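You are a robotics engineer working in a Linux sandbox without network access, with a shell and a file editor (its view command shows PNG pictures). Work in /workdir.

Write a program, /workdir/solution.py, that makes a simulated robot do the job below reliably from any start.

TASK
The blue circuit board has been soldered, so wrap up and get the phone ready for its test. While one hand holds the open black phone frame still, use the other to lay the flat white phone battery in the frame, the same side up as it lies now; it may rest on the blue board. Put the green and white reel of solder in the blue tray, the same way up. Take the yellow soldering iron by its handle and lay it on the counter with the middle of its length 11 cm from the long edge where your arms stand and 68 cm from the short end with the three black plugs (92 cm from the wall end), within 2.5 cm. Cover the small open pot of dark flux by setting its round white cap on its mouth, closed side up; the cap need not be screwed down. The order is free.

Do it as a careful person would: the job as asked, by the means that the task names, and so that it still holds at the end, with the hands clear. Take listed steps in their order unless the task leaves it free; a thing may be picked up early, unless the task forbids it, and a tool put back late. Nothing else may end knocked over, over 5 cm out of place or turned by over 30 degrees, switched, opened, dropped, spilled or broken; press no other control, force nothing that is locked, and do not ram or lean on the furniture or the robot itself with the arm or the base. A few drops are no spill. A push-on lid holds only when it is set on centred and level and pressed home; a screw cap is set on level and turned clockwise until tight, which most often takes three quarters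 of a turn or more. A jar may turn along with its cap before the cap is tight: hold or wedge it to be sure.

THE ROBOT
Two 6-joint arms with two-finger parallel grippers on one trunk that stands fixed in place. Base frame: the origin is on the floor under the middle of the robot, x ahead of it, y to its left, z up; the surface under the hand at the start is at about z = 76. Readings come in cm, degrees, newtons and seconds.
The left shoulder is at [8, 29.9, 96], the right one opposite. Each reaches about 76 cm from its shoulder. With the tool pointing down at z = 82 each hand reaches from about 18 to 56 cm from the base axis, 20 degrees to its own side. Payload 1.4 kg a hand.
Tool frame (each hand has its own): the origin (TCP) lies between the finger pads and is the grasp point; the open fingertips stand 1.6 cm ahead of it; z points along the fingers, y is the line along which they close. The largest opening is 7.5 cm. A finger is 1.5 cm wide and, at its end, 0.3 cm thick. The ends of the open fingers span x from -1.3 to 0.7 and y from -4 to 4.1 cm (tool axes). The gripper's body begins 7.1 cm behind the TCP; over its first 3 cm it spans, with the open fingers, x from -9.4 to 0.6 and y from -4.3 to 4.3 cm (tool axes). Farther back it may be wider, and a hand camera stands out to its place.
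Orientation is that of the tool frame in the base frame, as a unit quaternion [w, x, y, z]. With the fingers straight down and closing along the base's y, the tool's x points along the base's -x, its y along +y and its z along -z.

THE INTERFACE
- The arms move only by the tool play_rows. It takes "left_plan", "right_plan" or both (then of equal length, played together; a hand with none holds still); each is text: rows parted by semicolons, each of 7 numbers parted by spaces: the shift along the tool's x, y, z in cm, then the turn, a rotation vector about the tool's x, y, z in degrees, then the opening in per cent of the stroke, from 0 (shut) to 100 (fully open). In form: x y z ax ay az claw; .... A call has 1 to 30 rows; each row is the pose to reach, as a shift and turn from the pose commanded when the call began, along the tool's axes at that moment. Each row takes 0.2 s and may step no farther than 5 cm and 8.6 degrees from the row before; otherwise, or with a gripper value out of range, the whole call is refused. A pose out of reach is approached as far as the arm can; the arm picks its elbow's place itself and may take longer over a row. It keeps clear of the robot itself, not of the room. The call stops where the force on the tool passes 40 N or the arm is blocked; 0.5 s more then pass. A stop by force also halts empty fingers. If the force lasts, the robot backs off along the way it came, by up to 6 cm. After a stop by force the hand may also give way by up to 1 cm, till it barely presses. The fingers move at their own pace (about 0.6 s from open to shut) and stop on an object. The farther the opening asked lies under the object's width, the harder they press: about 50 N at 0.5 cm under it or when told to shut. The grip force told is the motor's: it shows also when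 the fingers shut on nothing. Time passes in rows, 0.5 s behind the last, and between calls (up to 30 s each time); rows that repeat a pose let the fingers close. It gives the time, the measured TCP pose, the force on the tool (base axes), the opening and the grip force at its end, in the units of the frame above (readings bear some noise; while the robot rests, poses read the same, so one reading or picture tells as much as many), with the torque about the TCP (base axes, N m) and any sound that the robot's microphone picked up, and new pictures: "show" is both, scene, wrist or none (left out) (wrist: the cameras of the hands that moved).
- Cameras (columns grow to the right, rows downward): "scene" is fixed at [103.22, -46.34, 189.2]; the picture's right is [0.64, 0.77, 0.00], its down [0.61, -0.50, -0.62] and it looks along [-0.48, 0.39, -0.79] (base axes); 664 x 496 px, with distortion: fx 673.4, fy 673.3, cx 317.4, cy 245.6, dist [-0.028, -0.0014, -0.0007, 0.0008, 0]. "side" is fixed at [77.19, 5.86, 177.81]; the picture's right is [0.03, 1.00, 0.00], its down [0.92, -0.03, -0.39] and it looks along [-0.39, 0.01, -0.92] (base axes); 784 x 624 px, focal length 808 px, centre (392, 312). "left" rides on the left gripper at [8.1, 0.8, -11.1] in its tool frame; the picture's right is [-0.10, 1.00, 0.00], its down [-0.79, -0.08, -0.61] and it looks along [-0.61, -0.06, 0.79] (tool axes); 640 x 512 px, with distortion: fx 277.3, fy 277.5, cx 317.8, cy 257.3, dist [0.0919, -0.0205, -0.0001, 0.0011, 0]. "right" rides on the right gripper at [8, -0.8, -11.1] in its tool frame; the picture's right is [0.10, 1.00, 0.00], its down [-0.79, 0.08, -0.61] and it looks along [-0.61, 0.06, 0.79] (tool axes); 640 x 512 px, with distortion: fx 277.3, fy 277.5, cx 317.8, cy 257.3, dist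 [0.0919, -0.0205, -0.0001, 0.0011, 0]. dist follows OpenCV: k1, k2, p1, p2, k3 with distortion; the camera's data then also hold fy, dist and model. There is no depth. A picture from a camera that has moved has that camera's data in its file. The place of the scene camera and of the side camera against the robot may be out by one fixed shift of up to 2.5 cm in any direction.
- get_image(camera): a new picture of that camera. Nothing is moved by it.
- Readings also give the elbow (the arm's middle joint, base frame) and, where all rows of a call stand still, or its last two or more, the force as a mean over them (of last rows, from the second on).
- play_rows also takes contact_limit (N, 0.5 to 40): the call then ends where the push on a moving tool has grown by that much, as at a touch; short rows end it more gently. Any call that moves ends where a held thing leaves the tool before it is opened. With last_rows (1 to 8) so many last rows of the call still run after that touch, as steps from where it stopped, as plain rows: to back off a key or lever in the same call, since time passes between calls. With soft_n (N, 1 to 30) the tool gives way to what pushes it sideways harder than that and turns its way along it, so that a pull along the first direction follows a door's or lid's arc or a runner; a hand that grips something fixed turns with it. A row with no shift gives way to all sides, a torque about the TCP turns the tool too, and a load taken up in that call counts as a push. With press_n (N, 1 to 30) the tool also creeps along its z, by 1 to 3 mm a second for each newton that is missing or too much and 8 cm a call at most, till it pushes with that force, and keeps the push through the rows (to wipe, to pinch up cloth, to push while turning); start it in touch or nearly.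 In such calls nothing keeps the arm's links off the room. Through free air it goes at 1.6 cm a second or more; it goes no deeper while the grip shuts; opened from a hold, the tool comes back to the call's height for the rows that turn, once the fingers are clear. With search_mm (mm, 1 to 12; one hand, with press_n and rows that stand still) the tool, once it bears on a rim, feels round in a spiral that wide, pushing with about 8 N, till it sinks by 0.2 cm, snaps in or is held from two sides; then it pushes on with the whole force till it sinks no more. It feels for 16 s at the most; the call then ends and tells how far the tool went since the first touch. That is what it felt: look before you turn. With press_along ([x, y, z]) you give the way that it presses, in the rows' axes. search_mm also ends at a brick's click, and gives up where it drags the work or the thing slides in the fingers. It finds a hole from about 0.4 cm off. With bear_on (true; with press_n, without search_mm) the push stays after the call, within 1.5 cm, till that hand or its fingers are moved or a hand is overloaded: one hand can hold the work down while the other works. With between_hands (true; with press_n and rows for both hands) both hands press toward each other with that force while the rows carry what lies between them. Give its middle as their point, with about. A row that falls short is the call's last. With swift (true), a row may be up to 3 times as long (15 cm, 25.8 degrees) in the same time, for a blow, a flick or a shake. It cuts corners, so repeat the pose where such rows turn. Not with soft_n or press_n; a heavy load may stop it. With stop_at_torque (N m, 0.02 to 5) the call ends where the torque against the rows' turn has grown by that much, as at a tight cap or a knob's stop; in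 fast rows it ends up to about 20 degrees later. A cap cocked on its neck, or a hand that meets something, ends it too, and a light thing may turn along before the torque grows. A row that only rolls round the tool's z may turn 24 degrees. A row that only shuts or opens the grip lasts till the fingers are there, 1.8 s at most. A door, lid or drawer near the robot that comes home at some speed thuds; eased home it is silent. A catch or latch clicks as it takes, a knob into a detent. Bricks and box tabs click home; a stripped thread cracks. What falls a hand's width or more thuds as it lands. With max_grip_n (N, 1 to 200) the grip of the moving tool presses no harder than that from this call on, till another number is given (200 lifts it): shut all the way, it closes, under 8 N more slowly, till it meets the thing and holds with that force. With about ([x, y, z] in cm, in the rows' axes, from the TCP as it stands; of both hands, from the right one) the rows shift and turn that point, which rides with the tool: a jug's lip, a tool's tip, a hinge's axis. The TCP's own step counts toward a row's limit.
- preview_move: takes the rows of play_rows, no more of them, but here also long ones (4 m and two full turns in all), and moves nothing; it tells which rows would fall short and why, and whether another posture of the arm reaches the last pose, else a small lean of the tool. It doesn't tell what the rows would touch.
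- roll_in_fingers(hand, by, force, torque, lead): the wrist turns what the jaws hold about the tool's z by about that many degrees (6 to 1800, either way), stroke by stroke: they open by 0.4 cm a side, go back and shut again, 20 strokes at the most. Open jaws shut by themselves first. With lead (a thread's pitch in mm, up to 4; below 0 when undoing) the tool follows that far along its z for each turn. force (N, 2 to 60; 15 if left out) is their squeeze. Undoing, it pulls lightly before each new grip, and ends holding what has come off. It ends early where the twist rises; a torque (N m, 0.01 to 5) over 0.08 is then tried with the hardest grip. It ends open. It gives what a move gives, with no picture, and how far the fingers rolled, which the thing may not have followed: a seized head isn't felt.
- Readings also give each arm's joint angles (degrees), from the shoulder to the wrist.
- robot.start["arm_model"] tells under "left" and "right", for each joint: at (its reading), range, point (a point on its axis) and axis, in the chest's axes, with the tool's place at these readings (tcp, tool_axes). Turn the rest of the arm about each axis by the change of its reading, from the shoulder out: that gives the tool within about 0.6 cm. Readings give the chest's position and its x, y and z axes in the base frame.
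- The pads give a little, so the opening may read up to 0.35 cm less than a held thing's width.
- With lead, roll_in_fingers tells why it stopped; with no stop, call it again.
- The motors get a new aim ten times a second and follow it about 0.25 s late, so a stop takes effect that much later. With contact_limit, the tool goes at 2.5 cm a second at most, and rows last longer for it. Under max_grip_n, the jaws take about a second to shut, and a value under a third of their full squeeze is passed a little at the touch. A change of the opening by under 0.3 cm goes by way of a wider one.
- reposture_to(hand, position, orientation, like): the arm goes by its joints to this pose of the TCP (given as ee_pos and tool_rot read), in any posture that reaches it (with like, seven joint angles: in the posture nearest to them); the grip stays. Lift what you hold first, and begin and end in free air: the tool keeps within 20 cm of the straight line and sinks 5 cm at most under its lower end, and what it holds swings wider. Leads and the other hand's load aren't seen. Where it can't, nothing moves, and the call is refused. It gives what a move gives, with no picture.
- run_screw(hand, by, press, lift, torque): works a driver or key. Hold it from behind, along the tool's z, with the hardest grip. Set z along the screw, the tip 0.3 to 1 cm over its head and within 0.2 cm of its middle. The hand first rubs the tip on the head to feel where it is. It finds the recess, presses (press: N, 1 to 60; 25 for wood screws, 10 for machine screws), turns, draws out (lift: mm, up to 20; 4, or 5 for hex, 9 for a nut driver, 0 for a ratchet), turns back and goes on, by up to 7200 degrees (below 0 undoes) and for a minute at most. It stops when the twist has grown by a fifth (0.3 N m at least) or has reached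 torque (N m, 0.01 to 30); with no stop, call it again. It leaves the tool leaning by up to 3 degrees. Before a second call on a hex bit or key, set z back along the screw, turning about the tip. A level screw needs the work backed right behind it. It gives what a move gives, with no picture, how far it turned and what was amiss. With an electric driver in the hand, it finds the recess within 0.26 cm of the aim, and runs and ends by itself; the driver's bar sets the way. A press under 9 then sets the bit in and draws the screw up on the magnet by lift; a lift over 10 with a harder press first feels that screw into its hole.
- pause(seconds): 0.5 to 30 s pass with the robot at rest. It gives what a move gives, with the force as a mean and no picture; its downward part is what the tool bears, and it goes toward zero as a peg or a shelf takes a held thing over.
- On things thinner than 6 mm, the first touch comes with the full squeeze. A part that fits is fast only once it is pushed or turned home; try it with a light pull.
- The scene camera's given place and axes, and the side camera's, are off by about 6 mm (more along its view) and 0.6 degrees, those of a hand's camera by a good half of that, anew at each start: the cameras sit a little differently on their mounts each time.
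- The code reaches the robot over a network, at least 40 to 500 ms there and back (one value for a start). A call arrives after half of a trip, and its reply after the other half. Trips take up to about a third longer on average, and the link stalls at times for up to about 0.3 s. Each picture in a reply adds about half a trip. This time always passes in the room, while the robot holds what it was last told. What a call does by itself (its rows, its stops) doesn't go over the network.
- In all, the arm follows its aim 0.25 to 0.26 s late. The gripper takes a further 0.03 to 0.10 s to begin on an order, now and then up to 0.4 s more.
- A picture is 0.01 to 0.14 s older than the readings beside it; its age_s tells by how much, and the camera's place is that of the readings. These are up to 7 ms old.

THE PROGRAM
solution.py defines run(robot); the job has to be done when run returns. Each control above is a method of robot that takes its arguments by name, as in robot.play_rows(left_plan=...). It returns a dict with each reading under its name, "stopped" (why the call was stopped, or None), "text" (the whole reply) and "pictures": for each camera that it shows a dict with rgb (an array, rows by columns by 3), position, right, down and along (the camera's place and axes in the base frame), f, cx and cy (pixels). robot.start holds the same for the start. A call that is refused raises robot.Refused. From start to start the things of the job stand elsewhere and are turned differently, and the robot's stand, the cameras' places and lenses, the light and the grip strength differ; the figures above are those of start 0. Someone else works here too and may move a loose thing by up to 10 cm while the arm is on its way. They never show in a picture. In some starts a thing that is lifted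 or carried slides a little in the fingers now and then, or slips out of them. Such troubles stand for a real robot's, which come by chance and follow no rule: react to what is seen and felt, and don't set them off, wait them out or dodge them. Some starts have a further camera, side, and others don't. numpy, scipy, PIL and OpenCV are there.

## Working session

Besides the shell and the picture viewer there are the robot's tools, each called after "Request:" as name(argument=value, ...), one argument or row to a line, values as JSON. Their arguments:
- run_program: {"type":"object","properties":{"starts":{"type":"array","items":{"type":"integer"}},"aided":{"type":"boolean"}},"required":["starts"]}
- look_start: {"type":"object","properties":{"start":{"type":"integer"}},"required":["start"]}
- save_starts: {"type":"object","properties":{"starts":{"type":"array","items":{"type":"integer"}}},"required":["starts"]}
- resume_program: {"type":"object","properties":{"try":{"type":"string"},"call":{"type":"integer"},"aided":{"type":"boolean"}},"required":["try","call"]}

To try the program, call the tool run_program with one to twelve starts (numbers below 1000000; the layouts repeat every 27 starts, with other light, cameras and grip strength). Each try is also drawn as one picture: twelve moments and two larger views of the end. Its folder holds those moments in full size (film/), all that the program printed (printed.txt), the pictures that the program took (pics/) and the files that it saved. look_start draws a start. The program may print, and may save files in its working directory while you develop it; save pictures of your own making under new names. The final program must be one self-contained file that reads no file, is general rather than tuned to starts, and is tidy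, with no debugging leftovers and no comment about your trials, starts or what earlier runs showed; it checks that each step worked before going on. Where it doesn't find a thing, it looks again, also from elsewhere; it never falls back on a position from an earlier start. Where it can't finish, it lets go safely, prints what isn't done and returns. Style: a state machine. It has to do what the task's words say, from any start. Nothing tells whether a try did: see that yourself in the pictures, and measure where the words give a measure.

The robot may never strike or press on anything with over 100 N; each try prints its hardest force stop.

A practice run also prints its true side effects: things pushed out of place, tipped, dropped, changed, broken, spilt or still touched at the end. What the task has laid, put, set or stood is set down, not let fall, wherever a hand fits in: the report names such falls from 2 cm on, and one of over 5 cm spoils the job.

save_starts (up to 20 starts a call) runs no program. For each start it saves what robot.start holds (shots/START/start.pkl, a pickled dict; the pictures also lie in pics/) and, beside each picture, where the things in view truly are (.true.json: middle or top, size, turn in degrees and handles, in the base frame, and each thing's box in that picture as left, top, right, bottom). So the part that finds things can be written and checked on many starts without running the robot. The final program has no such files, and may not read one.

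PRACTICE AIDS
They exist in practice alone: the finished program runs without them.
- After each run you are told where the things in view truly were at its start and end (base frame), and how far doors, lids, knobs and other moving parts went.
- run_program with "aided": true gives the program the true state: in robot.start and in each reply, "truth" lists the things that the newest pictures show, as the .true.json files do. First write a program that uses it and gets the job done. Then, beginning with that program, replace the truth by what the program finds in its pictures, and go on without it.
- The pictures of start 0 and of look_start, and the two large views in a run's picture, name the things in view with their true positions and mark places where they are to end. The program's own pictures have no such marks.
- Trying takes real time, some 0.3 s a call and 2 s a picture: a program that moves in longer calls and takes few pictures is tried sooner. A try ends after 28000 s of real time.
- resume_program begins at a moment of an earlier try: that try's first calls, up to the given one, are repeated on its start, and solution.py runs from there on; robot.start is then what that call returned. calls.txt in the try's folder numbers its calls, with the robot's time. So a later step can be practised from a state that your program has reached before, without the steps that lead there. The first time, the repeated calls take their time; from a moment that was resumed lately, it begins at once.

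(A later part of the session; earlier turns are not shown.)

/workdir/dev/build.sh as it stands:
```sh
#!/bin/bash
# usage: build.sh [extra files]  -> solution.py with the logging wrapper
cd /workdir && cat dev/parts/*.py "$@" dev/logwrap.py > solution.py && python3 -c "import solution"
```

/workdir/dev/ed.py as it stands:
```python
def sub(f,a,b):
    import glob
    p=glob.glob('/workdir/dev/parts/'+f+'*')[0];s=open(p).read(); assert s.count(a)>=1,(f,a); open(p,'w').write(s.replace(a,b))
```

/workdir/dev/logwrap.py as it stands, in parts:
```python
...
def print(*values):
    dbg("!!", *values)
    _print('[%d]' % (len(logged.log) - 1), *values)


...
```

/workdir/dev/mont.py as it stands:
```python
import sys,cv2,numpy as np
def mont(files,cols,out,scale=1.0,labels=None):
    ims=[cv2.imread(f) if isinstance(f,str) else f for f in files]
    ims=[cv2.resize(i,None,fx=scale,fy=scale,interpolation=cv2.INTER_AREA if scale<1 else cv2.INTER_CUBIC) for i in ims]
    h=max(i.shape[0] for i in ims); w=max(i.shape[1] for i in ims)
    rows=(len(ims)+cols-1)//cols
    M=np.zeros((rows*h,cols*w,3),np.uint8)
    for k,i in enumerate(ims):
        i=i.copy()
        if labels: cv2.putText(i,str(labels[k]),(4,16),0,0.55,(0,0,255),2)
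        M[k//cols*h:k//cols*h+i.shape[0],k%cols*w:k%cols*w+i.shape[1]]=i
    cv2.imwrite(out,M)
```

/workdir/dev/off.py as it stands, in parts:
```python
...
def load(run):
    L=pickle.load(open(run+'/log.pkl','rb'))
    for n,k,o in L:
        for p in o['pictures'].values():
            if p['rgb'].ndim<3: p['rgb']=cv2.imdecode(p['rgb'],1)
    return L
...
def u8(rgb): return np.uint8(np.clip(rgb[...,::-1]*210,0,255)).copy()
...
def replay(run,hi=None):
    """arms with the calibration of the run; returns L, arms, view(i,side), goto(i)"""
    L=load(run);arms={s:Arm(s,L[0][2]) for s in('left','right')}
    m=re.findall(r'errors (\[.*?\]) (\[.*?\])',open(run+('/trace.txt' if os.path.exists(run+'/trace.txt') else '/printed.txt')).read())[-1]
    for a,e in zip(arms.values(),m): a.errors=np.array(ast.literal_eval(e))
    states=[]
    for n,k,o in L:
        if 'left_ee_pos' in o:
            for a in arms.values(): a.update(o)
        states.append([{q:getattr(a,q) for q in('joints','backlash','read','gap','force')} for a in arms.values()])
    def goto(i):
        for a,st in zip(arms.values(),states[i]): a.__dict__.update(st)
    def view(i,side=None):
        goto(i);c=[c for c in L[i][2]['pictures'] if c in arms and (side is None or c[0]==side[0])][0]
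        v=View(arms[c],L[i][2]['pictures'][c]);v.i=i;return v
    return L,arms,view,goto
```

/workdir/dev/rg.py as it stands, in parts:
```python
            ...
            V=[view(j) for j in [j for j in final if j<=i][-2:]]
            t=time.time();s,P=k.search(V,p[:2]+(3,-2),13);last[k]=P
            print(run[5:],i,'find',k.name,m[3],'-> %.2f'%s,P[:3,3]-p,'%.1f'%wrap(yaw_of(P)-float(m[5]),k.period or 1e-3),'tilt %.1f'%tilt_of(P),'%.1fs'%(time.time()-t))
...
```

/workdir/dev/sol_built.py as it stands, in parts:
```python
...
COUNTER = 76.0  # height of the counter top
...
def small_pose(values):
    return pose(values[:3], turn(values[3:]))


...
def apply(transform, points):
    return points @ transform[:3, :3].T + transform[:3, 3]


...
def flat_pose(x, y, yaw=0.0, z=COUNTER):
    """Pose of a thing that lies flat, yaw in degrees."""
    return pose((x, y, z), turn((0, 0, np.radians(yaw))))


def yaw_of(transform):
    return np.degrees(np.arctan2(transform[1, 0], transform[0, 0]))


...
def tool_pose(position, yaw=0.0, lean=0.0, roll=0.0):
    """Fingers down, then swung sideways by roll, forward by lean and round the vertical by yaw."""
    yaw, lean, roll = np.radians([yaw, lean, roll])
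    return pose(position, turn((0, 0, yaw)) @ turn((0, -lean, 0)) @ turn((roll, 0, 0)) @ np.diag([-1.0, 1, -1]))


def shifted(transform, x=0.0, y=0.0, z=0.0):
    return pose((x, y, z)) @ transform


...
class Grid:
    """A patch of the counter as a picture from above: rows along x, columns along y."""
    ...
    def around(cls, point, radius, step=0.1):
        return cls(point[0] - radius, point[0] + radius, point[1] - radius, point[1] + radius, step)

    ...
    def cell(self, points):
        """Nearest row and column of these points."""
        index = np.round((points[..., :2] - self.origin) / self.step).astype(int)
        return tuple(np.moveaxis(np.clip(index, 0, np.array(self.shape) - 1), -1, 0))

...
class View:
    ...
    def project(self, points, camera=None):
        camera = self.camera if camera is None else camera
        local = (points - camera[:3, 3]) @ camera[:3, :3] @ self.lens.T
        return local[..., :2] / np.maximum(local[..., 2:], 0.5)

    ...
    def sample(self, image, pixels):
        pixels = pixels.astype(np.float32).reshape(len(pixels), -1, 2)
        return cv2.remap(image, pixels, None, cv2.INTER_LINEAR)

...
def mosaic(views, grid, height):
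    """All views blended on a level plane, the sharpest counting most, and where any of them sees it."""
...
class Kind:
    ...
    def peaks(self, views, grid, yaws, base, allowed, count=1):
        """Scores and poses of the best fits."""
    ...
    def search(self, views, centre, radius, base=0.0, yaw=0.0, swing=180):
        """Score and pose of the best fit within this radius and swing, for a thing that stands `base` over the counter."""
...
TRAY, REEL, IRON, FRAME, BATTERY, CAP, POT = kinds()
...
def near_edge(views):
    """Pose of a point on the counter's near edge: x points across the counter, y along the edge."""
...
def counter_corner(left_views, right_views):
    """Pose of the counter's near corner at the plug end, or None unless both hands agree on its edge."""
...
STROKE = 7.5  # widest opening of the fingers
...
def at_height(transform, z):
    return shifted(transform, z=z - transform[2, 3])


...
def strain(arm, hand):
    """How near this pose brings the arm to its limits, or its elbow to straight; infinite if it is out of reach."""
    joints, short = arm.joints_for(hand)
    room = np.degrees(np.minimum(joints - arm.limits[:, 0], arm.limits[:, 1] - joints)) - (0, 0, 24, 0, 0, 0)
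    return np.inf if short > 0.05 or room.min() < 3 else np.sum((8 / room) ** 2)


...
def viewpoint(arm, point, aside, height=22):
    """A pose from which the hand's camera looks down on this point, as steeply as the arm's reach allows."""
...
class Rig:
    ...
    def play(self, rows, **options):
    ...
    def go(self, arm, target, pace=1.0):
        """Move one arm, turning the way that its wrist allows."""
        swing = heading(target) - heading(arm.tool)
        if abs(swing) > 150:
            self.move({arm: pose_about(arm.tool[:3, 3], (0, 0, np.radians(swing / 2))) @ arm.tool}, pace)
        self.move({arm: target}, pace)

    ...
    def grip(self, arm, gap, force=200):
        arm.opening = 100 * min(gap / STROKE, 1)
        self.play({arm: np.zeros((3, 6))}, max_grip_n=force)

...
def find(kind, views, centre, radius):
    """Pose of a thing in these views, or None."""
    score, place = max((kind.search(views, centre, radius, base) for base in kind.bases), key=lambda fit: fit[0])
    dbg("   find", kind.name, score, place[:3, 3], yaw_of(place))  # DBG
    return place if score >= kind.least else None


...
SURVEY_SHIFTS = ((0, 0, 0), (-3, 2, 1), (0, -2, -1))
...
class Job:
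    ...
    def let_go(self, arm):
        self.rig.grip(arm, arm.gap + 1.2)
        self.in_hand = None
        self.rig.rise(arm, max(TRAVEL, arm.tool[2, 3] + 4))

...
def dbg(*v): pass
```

```bash
cd /workdir && cat > dev/ex.py <<'E'
import sys,pickle,glob,cv2,numpy as np
sys.path.insert(0,'/workdir/dev')
from mont import mont
R=[]
for d in glob.glob('shots/*/start.pkl'):
    s=pickle.load(open(d,'rb'));n=int(d.split('/')[1]);r=[n]
    for c in('left','right'):
        im=s['pictures'][c]['rgb'];g=im.mean(2).astype(np.float32)
        gx=np.hypot(*np.gradient(g));
        r+=[(im.min(2)>=246).mean(),(im.max(2)>=250).mean(),np.percentile(g,90),np.percentile(gx,99.7)/np.percentile(g,90)]
    R.append((r,s))
print(len(R))
def show(name,k,rev,n=7):
    top=sorted(R,key=lambda x:x[0][k],reverse=rev)[:n];print(name,[(t[0][0],round(float(t[0][k]),2)) for t in top]);return top
a=show('L sat',1,True,10);show('L anysat',2,True);b=show('L dim',3,False);c=show('L blur',4,False)
d=show('R sat',5,True);e=show('R dim',7,False);f=show('R blur',8,False)
print('median',np.median([r[0][1:] for r in R],0).round(2))
ims=[(t,'left') for t in a[:5]+b[:2]+c[:1]]+[(t,'right') for t in d[:2]+e[:1]+f[:1]]
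mont([t[1]['pictures'][c]['rgb'][...,::-1] for t,c in ims],4,'dev/m.png',0.6,['%d %s'%(t[0][0],c) for t,c in ims])
E
python3 dev/ex.py
```

```text
99
L sat [(38, 0.14), (0, 0.07), (112, 0.06), (18, 0.05), (116, 0.04), (11, 0.04), (29, 0.04), (107, 0.04), (153, 0.03), (118, 0.03)]
L anysat [(38, 0.17), (116, 0.09), (0, 0.09), (15, 0.09), (112, 0.07), (34, 0.05), (18, 0.05)]
L dim [(6, 147.0), (130, 154.0), (157, 158.33), (20, 159.33), (9, 164.67), (110, 165.67), (148, 172.0)]
L blur [(7, 0.23), (25, 0.26), (22, 0.26), (18, 0.26), (135, 0.26), (100, 0.26), (143, 0.26)]
R sat [(111, 0.09), (39, 0.07), (120, 0.07), (29, 0.06), (118, 0.05), (142, 0.05), (110, 0.05)]
R dim [(103, 163.67), (135, 165.67), (4, 171.33), (130, 175.33), (157, 179.0), (106, 179.33), (145, 180.0)]
R blur [(106, 0.24), (134, 0.25), (33, 0.25), (145, 0.26), (28, 0.26), (113, 0.26), (126, 0.26)]
median [  0.     0.   193.     0.33   0.     0.   200.67   0.34]
```

View /workdir/dev/m.png

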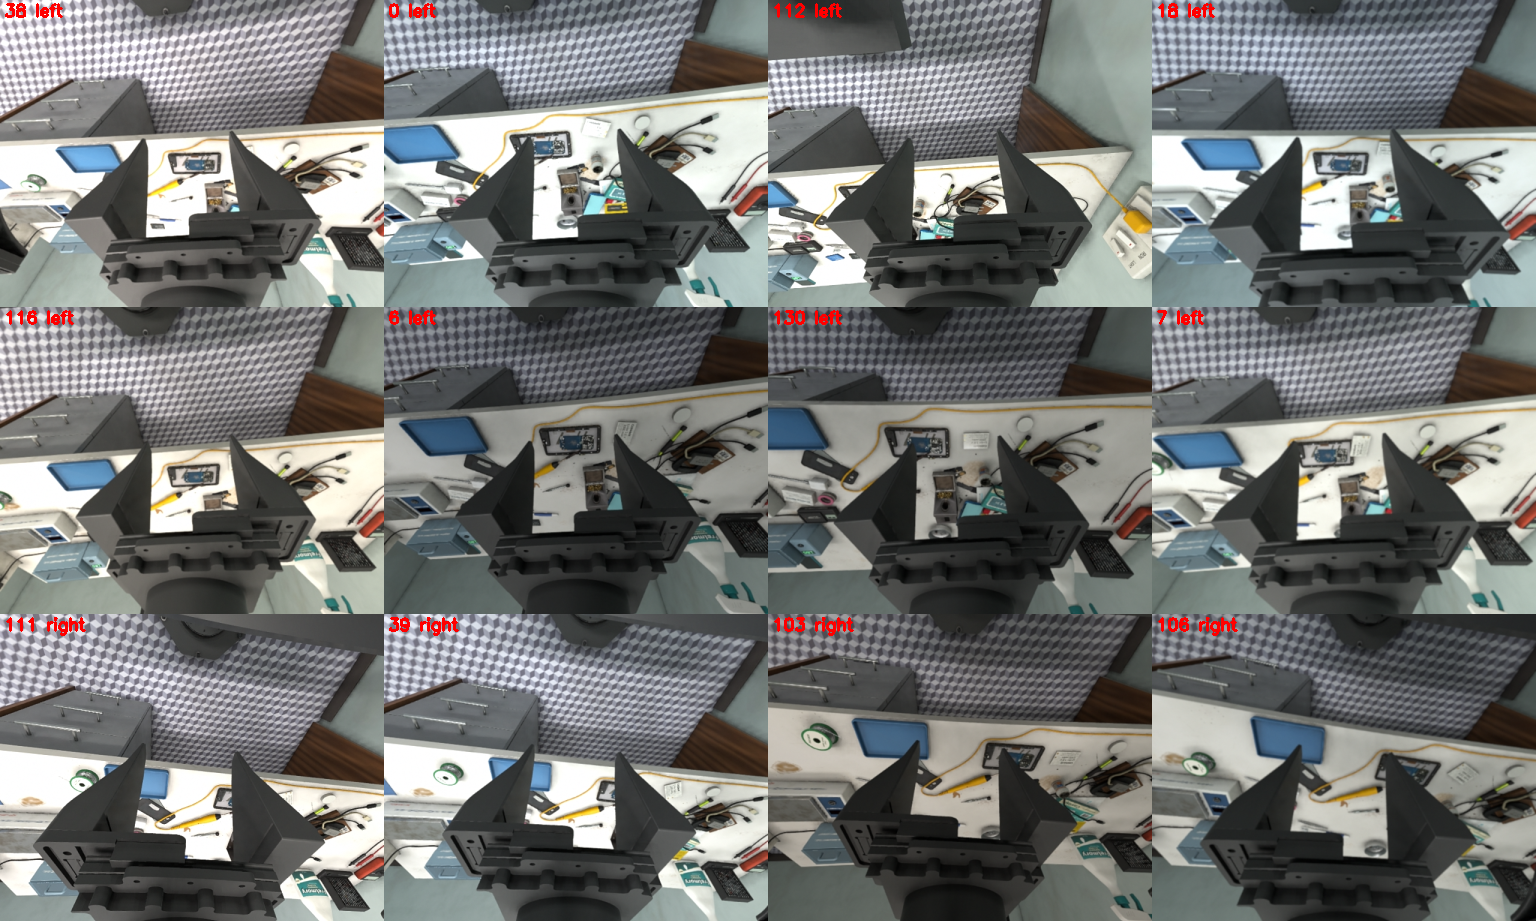

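```bash
cd /workdir && python3 - <<'E'
import sys; sys.path.insert(0,'dev')
from ed import sub
sub('50','''    def search(self, views, centre, radius, base=0.0, yaw=0.0, swing=180):
        """Score and pose of the best fit within this radius and swing, for a thing that stands `base` over the counter."""
        grid = Grid.around(centre, radius + self.reach, self.step)
        yaw_step = np.degrees(2 * self.step / (self.reach - 1.5))
        swing = min(swing, self.period / 2)
        yaws = yaw + np.arange(-swing, swing + 1e-6, yaw_step)
        fits = []
        allowed = np.hypot(grid.x - centre[0], grid.y - centre[1]) <= radius
''','''    def search(self, views, guess, radius, swing=180, corner=np.eye(4)):
        """Score and pose of the best fit within this radius and swing of a guess, and behind the counter's edge."""
        centre, base = guess[:2, 3], guess[2, 3] - COUNTER
        grid = Grid.around(centre, radius + self.reach, self.step)
        yaw_step = np.degrees(2 * self.step / (self.reach - 1.5))
        swing = min(swing, self.period / 2)
        yaws = yaw_of(guess) + np.arange(-swing, swing + 1e-6, yaw_step)
        behind_edge = (grid.x - corner[0, 3]) * corner[0, 0] + (grid.y - corner[1, 3]) * corner[1, 0]
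        allowed = (np.hypot(grid.x - centre[0], grid.y - centre[1]) <= radius) & (behind_edge > 1)
        fits = []
''')
E
cat > dev/fp.py <<'E'
# true score against best false score, survey and first locate views
import sys; sys.path.insert(0,'/workdir/dev')
from off import *
cv2.setNumThreads(1)
K={k.name:k for k in(TRAY,REEL,IRON,FRAME,BATTERY,CAP,POT)}
def fits(k,V,c,r,corner):
    g=Grid.around(c,r+k.reach,k.step);ys=np.degrees(2*k.step/(k.reach-1.5));yaws=np.arange(-k.period/2,k.period/2+1e-6,ys)
    al=(np.hypot(g.x-c[0],g.y-c[1])<=r)&((g.x-corner[0,3])*corner[0,0]+(g.y-corner[1,3])*corner[1,0]>1)
    return [k.search(V,p,0.3,3) for s,p in k.peaks(V,g,yaws,0,al,6)]
for run in sys.argv[2:]:
    L,arms,view,goto=replay(run);tr=open(run+'/trace.txt').read()
    pics=[i for i,(n,k,o) in enumerate(L) if o['pictures'] and i];final=[i for i in pics if i+1 not in pics]
    n=int(re.search(r'\[(\d+)\]\s+corner',tr)[1]);SV={s:[view(i,s) for i in final if i<=n][-8:] for s in('left','right')}
    corner=counter_corner(SV['left'],SV['right']);out=run[5:].ljust(12)
    for name in sys.argv[1].split(','):
        k=K[name];F=[(int(m[0]),np.array(m[1].split(),float)) for m in re.findall(r'\[(\d+)\]\s+find %s [\d.]+ \[(.*?)\]'%name,tr)]
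        p=F[0][1];i=[f[0] for f in F if f[0]>n][0];side='right' if name in('tray','reel') else 'left'
        for V,c,r in((SV[side],(53,25 if side=='left' else -26),42),([view(j) for j in [j for j in final if j<=i][-2:]],p[:2],13)):
            R=fits(k,V,c,r,corner);t=[s for s,q in R if np.linalg.norm(q[:2,3]-p[:2])<1];f=[(s,q) for s,q in R if np.linalg.norm(q[:2,3]-p[:2])>3]
            f=max(f,key=lambda x:x[0]) if f else (0,np.eye(4))
            out+=' | %s %.2f f %.2f %s'%(name[:3],max(t,default=0),f[0],apply(np.linalg.inv(corner),f[1][:3,3])[:2].round().astype(int))
    print(out,flush=True)
E
(timeout 560 python3 dev/fp.py battery,cap,pot runs/019_start{38,35,37,31,27} runs/015_start{0,7} > dev/o1.txt 2>&1 &) ; sleep 3; timeout 550 python3 dev/fp.py battery,cap,pot runs/019_start{34,30,33,29} runs/016_start{18,19,22} > dev/o2.txt 2>&1; sleep 10; cat dev/o1.txt dev/o2.txt
```

```text
019_start38  | bat 0.16 f 0.02 [  5 101] | bat 0.09 f 0.12 [  0 106] | cap 0.40 f 0.22 [ 12 123] | cap 0.00 f 0.00 [ 0 99] | pot 0.68 f 0.08 [15 92] | pot 0.00 f 0.00 [  3 100]
019_start35  | bat 0.40 f 0.00 [-45  67] | bat 0.00 f 0.00 [  0 107] | cap 0.64 f 0.15 [ 20 108] | cap 0.00 f 0.00 [  0 122] | pot 0.57 f 0.09 [14 80] | pot 0.00 f 0.00 [  3 102]
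019_start37  | bat 0.56 f 0.04 [ 5 96] | bat 0.31 f 0.03 [ 5 96] | cap 0.81 f 0.20 [ 20 107] | cap 0.63 f 0.19 [ 11 113] | pot 0.46 f 0.11 [  5 122] | pot 0.41 f 0.12 [ 26 101]
Traceback (most recent call last):
  File "/workdir/dev/fp.py", line 19, in <module>
    R=fits(k,V,c,r,corner);t=[s for s,q in R if np.linalg.norm(q[:2,3]-p[:2])<1];f=[(s,q) for s,q in R if np.linalg.norm(q[:2,3]-p[:2])>3]
  File "/workdir/dev/fp.py", line 8, in fits
    al=(np.hypot(g.x-c[0],g.y-c[1])<=r)&((g.x-corner[0,3])*corner[0,0]+(g.y-corner[1,3])*corner[1,0]>1)
                                              ~~~~~~^^^^^
TypeError: 'NoneType' object is not subscriptable
019_start34  | bat 0.46 f 0.00 [-41  66] | bat 0.45 f 0.00 [-41  66] | cap 0.65 f 0.16 [ 26 102] | cap 0.85 f 0.14 [ 10 113] | pot 0.50 f 0.14 [23 60] | pot 0.71 f 0.15 [25 99]
019_start30  | bat 0.42 f 0.00 [-45  73] | bat 0.46 f 0.00 [-45  73] | cap 0.69 f 0.17 [ 21 108] | cap 0.57 f 0.15 [  5 125] | pot 0.57 f 0.09 [16 92] | pot 0.75 f 0.17 [26 99]
019_start33  | bat 0.50 f 0.12 [ 6 99] | bat 0.39 f 0.10 [ 5 99] | cap 0.83 f 0.25 [ 20 108] | cap 0.72 f 0.20 [ 10 114] | pot 0.54 f 0.25 [26 59] | pot 0.67 f 0.12 [ 13 110]
019_start29  | bat 0.44 f 0.00 [-41  72] | bat 0.46 f 0.00 [-41  72] | cap 0.67 f 0.19 [ 20 107] | cap 0.85 f 0.16 [ 11 113] | pot 0.64 f 0.18 [25 58] | pot 0.78 f 0.21 [ 25 100]
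016_start18  | bat 0.49 f 0.00 [-46  73] | bat 0.00 f 0.00 [  0 105] | cap 0.76 f 0.20 [ 27 103] | cap 0.00 f 0.00 [  0 116] | pot 0.71 f 0.06 [14 81] | pot 0.00 f 0.00 [ 2 99]
016_start19  | bat 0.41 f 0.06 [  3 100] | bat 0.41 f 0.00 [-36  67] | cap 0.56 f 0.17 [ 27 102] | cap 0.81 f 0.24 [ 11 113] | pot 0.52 f 0.14 [26 58] | pot 0.81 f 0.20 [26 98]
016_start22  | bat 0.48 f 0.00 [-34  73] | bat 0.44 f 0.00 [-34  73] | cap 0.71 f 0.23 [ 20 107] | cap 0.78 f 0.18 [ 11 113] | pot 0.59 f 0.08 [15 81] | pot 0.77 f 0.17 [27 99]
```

```bash
cd /workdir && python3 - <<'E'
import sys; sys.path.insert(0,'dev')
from ed import sub
sub('50','(behind_edge > 1)','(behind_edge > self.body.half.min())')
sub('70','''def find(kind, views, centre, radius):
    """Pose of a thing in these views, or None."""
    score, place = max((kind.search(views, centre, radius, base) for base in kind.bases), key=lambda fit: fit[0])
    dbg("   find", kind.name, score, place[:3, 3], yaw_of(place))  # DBG
    return place if score >= kind.least else None


''','')
sub('70','''    here, around = (kind.search([view], place[:2, 3], radius, place[2, 3] - COUNTER, yaw_of(place), 20)
                    for radius in (0.4 * slack, slack + 1.5))
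''','''    here, around = (kind.search([view], place, radius, 20) for radius in (0.4 * slack, slack + 1.5))
''')
sub('70','''        """Pose of the thing or its target in these views, or None."""
        return find(kind, views, self.places[kind][:2, 3], 13)
''','''        """Pose of the thing or its target in these views, or None. Where it is expected, a faint trace will do."""
        return self.job.find(kind, views, self.places[kind], ((13, 1), (1, 0.45)))
''')
sub('70','''find(POT, views, self.places[POT][:2, 3], 2) is None''','''self.job.find(POT, views, self.places[POT], ((2, 1),)) is None''')
sub('70','''                for radius in (28, 42):
                    place = find(kind, self.overview[chore.arm], (53, 25 if chore.side == "left" else -26), radius)
                    if place is not None:
                        self.places[kind] = place
                        break
''','''                rounds = [(28, 1), (42, 1)] + [(28, 0.6)] * (self.surveys > 1 and kind not in self.places)
                place = self.find(kind, self.overview[chore.arm], flat_pose(53, 25 if chore.side == "left" else -26), rounds)
                if place is not None:
                    self.places[kind] = place
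''')
sub('70','''    def survey(self):''','''    def find(self, kind, views, guess, rounds):
        """Pose of a thing in these views, or None. Each round has a radius and the share of the usual score that it asks."""
        for radius, share in rounds:
            fits = [kind.search(views, at_height(guess, COUNTER + base), radius, corner=self.corner) for base in kind.bases]
            score, place = max(fits, key=lambda fit: fit[0])
            dbg("   find", kind.name, score, place[:3, 3], yaw_of(place))  # DBG
            if score >= share * kind.least:
                return place
        return None

    def survey(self):''')
sub('70','''            dbg("   corner", self.corner is not None and apply(self.corner, np.array([11, 68, 0])))  # DBG
''','''            if self.corner is None:
                return self.survey
            dbg("   corner", apply(self.corner, np.array([11, 68, 0])))  # DBG
''')
sub('70','''        if (self.corner is None or not all(chore.known for chore in self.chores)) and self.surveys < len(SURVEY_SHIFTS):''','''        if not all(chore.known for chore in self.chores) and self.surveys < len(SURVEY_SHIFTS):''')
sub('70','''if self.chore.known and self.corner is not None and not''','''if self.chore.known and not''')
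sub('70','''return self.choose if self.calibrated else self.survey''','''return self.survey if self.corner is None else self.choose''')
sub('70','''        for aside in (6, -6):
            self.rig.go(arm, viewpoint(arm, place[:3, 3], aside), 0.8)''','''        for aside in ASIDES[self.surveys % len(ASIDES)]:
            self.rig.go(arm, viewpoint(arm, place[:3, 3], aside), 0.8)''')
sub('70','''MOST_TRIES = 6
''','''ASIDES = ((3, -9), (6, -6), (9, -3))  # of the camera for two pictures from above; each survey brings another pair
MOST_TRIES = 6
''')
# fingers: an interrupted grip is finished; recover always opens before rising
sub('60','''    def grip(self, arm, gap, force=200):
        arm.opening = 100 * min(gap / STROKE, 1)
        self.play({arm: np.zeros((3, 6))}, max_grip_n=force)
''','''    def grip(self, arm, gap, force=200):
        """Open or shut the fingers. A thing that shifts between them can end the call early, so it gets a second go."""
        arm.opening = 100 * min(gap / STROKE, 1)
        try:
            self.play({arm: np.zeros((3, 6))}, max_grip_n=force)
        except Trouble:
            dbg("   regrip")  # DBG
            self.play({arm: np.zeros((3, 6))}, max_grip_n=force)
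''')
sub('70','''            if arm.opening == 0 and arm.gap > 0.5:
                self.let_go(arm)
''','''            if arm.opening < 100:
                self.let_go(arm)
''')
E
grep -h "edge" runs/019*/trace.txt runs/016*/trace.txt runs/015*/trace.txt | awk '{printf "%s %s %s %s | ", $3,$4,$5,$6}'; cat > dev/t31.py <<'E'
import sys; sys.path.insert(0,'/workdir/dev')
from off import *
S.dbg=lambda *v: print(*v)
L,arms,view,goto=replay('runs/019_start31')
pics=[i for i,(n,k,o) in enumerate(L) if o['pictures'] and i];final=[i for i in pics if i+1 not in pics]
SV={s:[view(i,s) for i in final if i<=18][-8:] for s in('left','right')}
print(counter_corner(SV['left'],SV['right']),arms['left'].dbg,arms['right'].dbg)
ims=[]
for s in('right','left'):
    g=Grid(*arms[s].region,0.12);rgb,seen=mosaic(SV[s],g,0);ims.append(u8(rgb*seen[...,None]))
cv2.imwrite('dev/m.png',np.hstack(ims))
E
python3 dev/t31.py; head -4 runs/019_start31/trace.txt | cut -c1-100
```

```text
0.43 0.60 -0.32 0.40 | 0.47 0.60 -0.40 0.40 | 0.10 0.00 -0.18 0.41 | 0.47 0.45 -0.27 0.39 | 2.45 3.15 -0.28 0.27 | 0.32 0.15 -0.30 0.39 | 0.27 0.30 -0.29 0.41 | 1.20 0.00 -0.37 0.41 | 0.23 0.15 -0.11 0.20 | 0.24 0.30 -0.12 0.03 | 0.15 0.15 -0.18 0.41 | 1.31 1.95 -0.27 0.41 | 0.37 0.45 -0.37 0.34 | 0.62 0.75 -0.22 0.28 | 0.10 0.15 -0.17 0.41 | 0.41 0.45 -0.19 0.40 | 0.31 0.15 -0.31 0.40 | 0.29 0.30 -0.30 0.41 | 0.28 0.45 -0.32 0.41 | 0.00 0.00 -0.19 0.41 | 1.69 2.40 -0.31 0.40 | 0.22 0.15 -0.36 0.39 | 0.51 0.75 -0.23 0.42 | 0.68 0.90 -0.21 0.41 | 0.11 0.15 -0.22 0.41 | 0.00 0.00 -0.33 0.42 | 0.23 0.15 -0.28 0.41 | 0.60 0.75 -0.33 0.40 | 0.10 0.00 -0.16 0.41 | 1.71 2.40 -0.24 0.41 | 0.24 0.30 -0.14 0.41 | 0.29 0.30 -0.25 0.40 | 0.48 0.60 -0.31 0.42 | 0.88 1.20 -0.38 0.41 | 0.31 0.30 -0.17 0.24 | 1.21 0.75 -0.23 0.40 |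    edge 2.3330952237621183 3.0000000000000075 -0.17467956 0.16042526
None (np.float64(15.70499177203692), np.float64(44.300000000000004), np.float64(-0.03926990816987201)) (np.float64(21.355393051737337), np.float64(44.5), np.float64(0.013089969389957998))
[0] survey 
[18]    errors [0.00010586921631253808, 0.013567337779923723, -0.0014539839375421744, 0.015939521578
[18]    edge 2.45 3.15 -0.28 0.27
[18]    corner [55.49  1.23 76.  ]
```

View /workdir/dev/m.png

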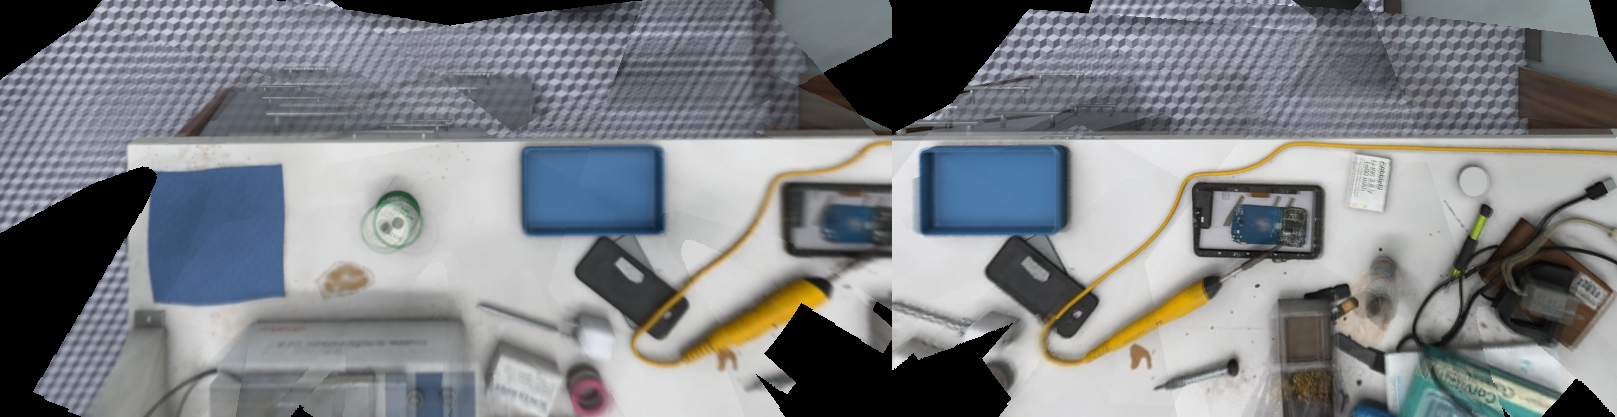

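```bash
cd /workdir && cat > dev/co.py <<'E'
import sys; sys.path.insert(0,'/workdir/dev')
from off import *
out={}
for run in sys.argv[1:]:
    L,arms,view,goto=replay(run);tr=open(run+'/trace.txt').read()
    pics=[i for i,(n,k,o) in enumerate(L) if o['pictures'] and i];final=[i for i in pics if i+1 not in pics]
    for n in map(int,re.findall(r'\[(\d+)\]\s+edge',tr)):
        V=[view(i,'right') for i in [i for i in final if i<=n][-8:]]
        edge=near_edge(V);grid=Grid(*V[0].arm.region);rgb,seen=mosaic(V,grid,0.)
        along=np.arange(grid.y.min()+2,-40,grid.step)
        strip=grid.cell(apply(edge,np.array([[(u,v,0) for u in np.arange(-1,8,0.1)] for v in along])))
        out[run[5:]+'/%d'%n]=(rgb[strip],seen[strip])
pickle.dump(out,open('dev/co.pkl','wb'))
ims=[u8(r*s[...,None]).transpose(1,0,2).copy() for r,s in out.values()]
mont(ims,4,'dev/m.png',1,list(out))
E
timeout 570 python3 dev/co.py runs/019* runs/016* runs/014*
```

```text
(no output)
```

View /workdir/dev/m.png

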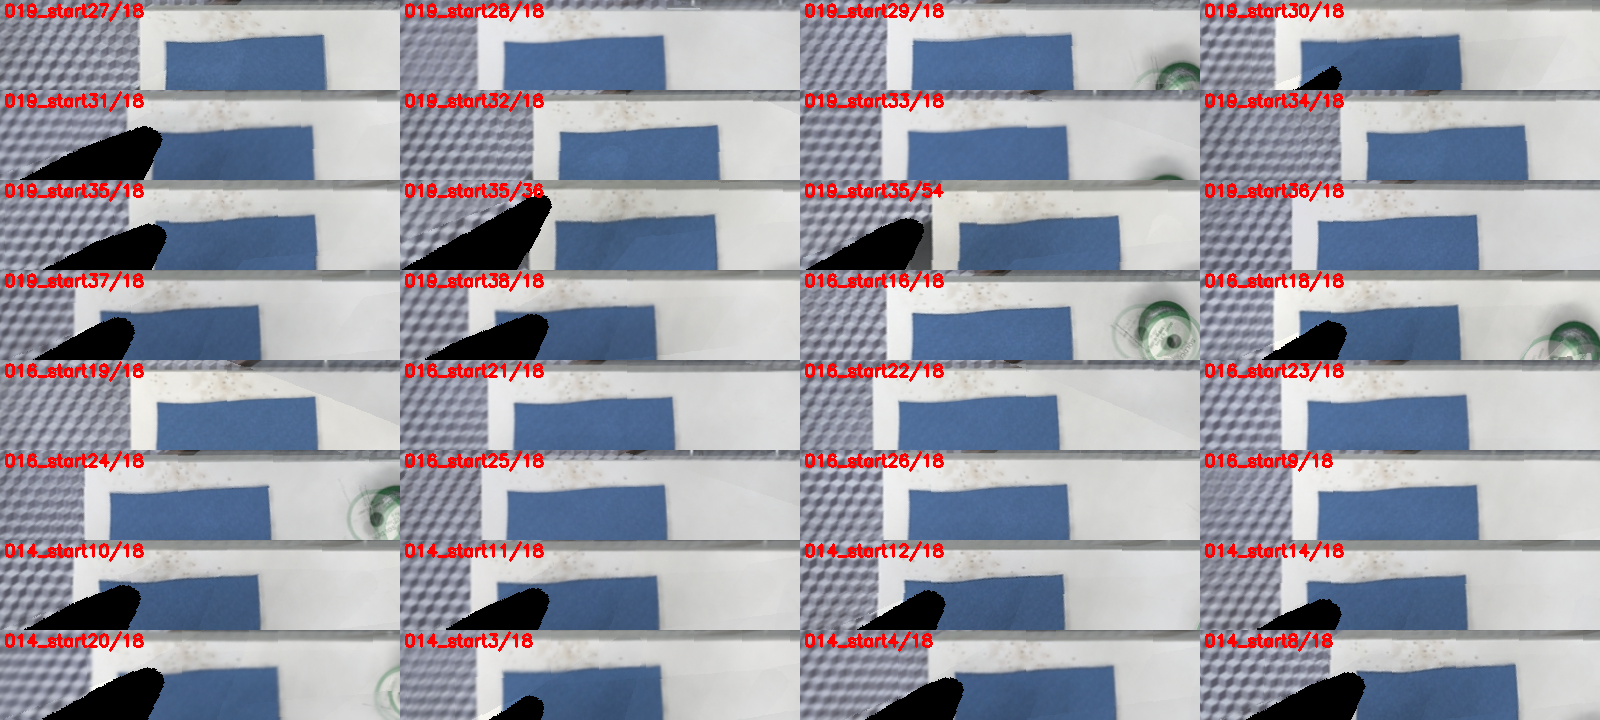

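```bash
cd /workdir && cat > dev/co2.py <<'E'
import sys; sys.path.insert(0,'/workdir/dev')
from off import *
import itertools
L,arms,view,goto=replay('runs/019_start35');a=arms['right'];a.errors[:]=0
v=view(16,'right');rel=np.linalg.inv(v.tool)@v.camera
rng=np.random.default_rng(0)
pts=np.array([[(x+u,y+w,76) for u in np.arange(1,6,.5) for w in np.arange(-3,3.1,.5)] for x in(35,40,45) for y in(-67,-72)])
def cover(spot):
    out=[]
    for k in range(12):
        T=tool_pose(*spot)@small_pose(np.r_[rng.normal(0,.7,3),rng.normal(0,.035,3)]);px=v.project(pts,T@rel)
        out.append((v.sample(np.float32(v.clear),px)>0.99).mean(1))
    return np.array(out)
for spot in [((43,-55,93),-25,8),((38,-48,96),-15,0),((45,-55,93),-25,12),((46,-55,92),-25,16),((46,-55,92),-15,16),((45,-57,92),-30,15),((47,-53,92),-20,17),((47,-53,92),-5,17),((44,-57,93),-10,14),((41,-48,95),-60,4)]:
    c=cover(spot);print(spot,c.mean(0),c.min(0),'strain %.2f %.2f %.2f'%tuple(strain(a,shifted(tool_pose(*spot),*s)) for s in SURVEY_SHIFTS))
E
python3 dev/co2.py
```

```text
((43, -55, 93), -25, 8) [1.   1.   1.   1.   0.71 0.84] [1.   1.   1.   1.   0.25 0.42] strain 0.46 0.25 0.53
((38, -48, 96), -15, 0) [1.   1.   0.99 1.   0.53 0.88] [1.   1.   0.88 1.   0.05 0.47] strain 1.00 0.66 0.83
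((45, -55, 93), -25, 12) [0.98 1.   1.   1.   1.   1.  ] [0.78 0.98 1.   1.   0.95 1.  ] strain 0.32 0.19 0.37
((46, -55, 92), -25, 16) [0.77 0.89 1.   1.   1.   1.  ] [0.23 0.48 1.   1.   1.   1.  ] strain 0.18 0.13 0.19
((46, -55, 92), -15, 16) [0.43 0.51 1.   1.   1.   1.  ] [0.15 0.25 1.   0.95 1.   1.  ] strain 0.18 0.13 0.20
((45, -57, 92), -30, 15) [0.96 1.   1.   1.   1.   0.99] [0.78 0.99 1.   1.   0.99 0.88] strain 0.21 0.14 0.24
((47, -53, 92), -20, 17) [0.36 0.42 0.99 1.   1.   1.  ] [0.01 0.11 0.96 0.98 1.   1.  ] strain 0.15 0.12 0.16
((47, -53, 92), -5, 17) [0.   0.   0.75 0.64 1.   1.  ] [0.   0.   0.54 0.42 1.   1.  ] strain 0.17 0.13 0.18
((44, -57, 93), -10, 14) [0.54 0.59 1.   1.   1.   1.  ] [0.2 0.2 1.  1.  1.  1. ] strain 0.27 0.18 0.32
((41, -48, 95), -60, 4) [0.12 0.01 0.44 0.15 0.99 0.87] [0.   0.   0.12 0.   0.98 0.68] strain 0.48 0.35 0.43
```

```bash
cd /workdir && python3 - <<'E'
import sys; sys.path.insert(0,'dev')
from ed import sub
sub('70','((43, -55, 93), -25, 8)','((45, -55, 93), -25, 12)')
sub('50','''    profile = ((top - 0.55) * seen)[strip].mean(1)
''','''    profile = ((top - 0.55) * seen)[strip].sum(1) / np.maximum(seen[strip].sum(1), 10)
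''')
E
sed -i 's/k.search(V,p\[:2\]+(3,-2),13)/k.search(V,flat_pose(*(p[:2]+(3,-2))),13)/' dev/rg.py
cat > dev/co3.py <<'E'
import sys; sys.path.insert(0,'/workdir/dev')
from off import *
S.dbg=lambda *v: print(*[np.round(x,2) if not isinstance(x,str) else x for x in v],end=' ')
for run in sys.argv[1:]:
    L,arms,view,goto=replay(run);tr=open(run+'/trace.txt').read()
    pics=[i for i,(n,k,o) in enumerate(L) if o['pictures'] and i];final=[i for i in pics if i+1 not in pics]
    for n in map(int,re.findall(r'\[(\d+)\]\s+edge',tr)):
        c=counter_corner(*[[view(i,s) for i in [i for i in final if i<=n][-8:]] for s in('left','right')])
        print(run[5:],c is not None and apply(c,np.array([11,68,0])),re.findall(r'corner (.*)',tr))
E
python3 dev/co3.py runs/019_start{35,31,38,27} runs/014_start{4,8}; dev/build.sh; python3 -m pyflakes solution.py 2>/dev/null | head
```

```text
   edge 0.42 0.15 -0.21 0.41 019_start35 [55.88  1.72 76.  ] ['False', 'False', '[56.18  1.79 76.  ]']
   edge 0.24 0.3 -0.27 0.07 019_start35 False ['False', 'False', '[56.18  1.79 76.  ]']
   edge 0.15 0.15 -0.23 0.41 019_start35 [56.18  1.79 76.  ] ['False', 'False', '[56.18  1.79 76.  ]']
   edge 2.33 3.0 -0.3 0.4 019_start31 [55.49  1.23 76.  ] ['[55.49  1.23 76.  ]']
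   edge 0.62 0.75 -0.29 0.41 019_start38 [58.11 -5.15 76.  ] ['[58.11 -5.25 76.  ]']
   edge 0.34 0.45 -0.35 0.41 019_start27 [52.1  1.8 76. ] ['[52.2  1.7 76. ]']
   edge 2.12 2.7 -0.29 0.42 014_start4 [55.69  1.14 76.  ] ['[55.69  1.04 76.  ]']
   edge 0.1 0.0 -0.22 0.4 014_start8 [56.28  1.68 76.  ] ['[56.38  1.74 76.  ]']
```

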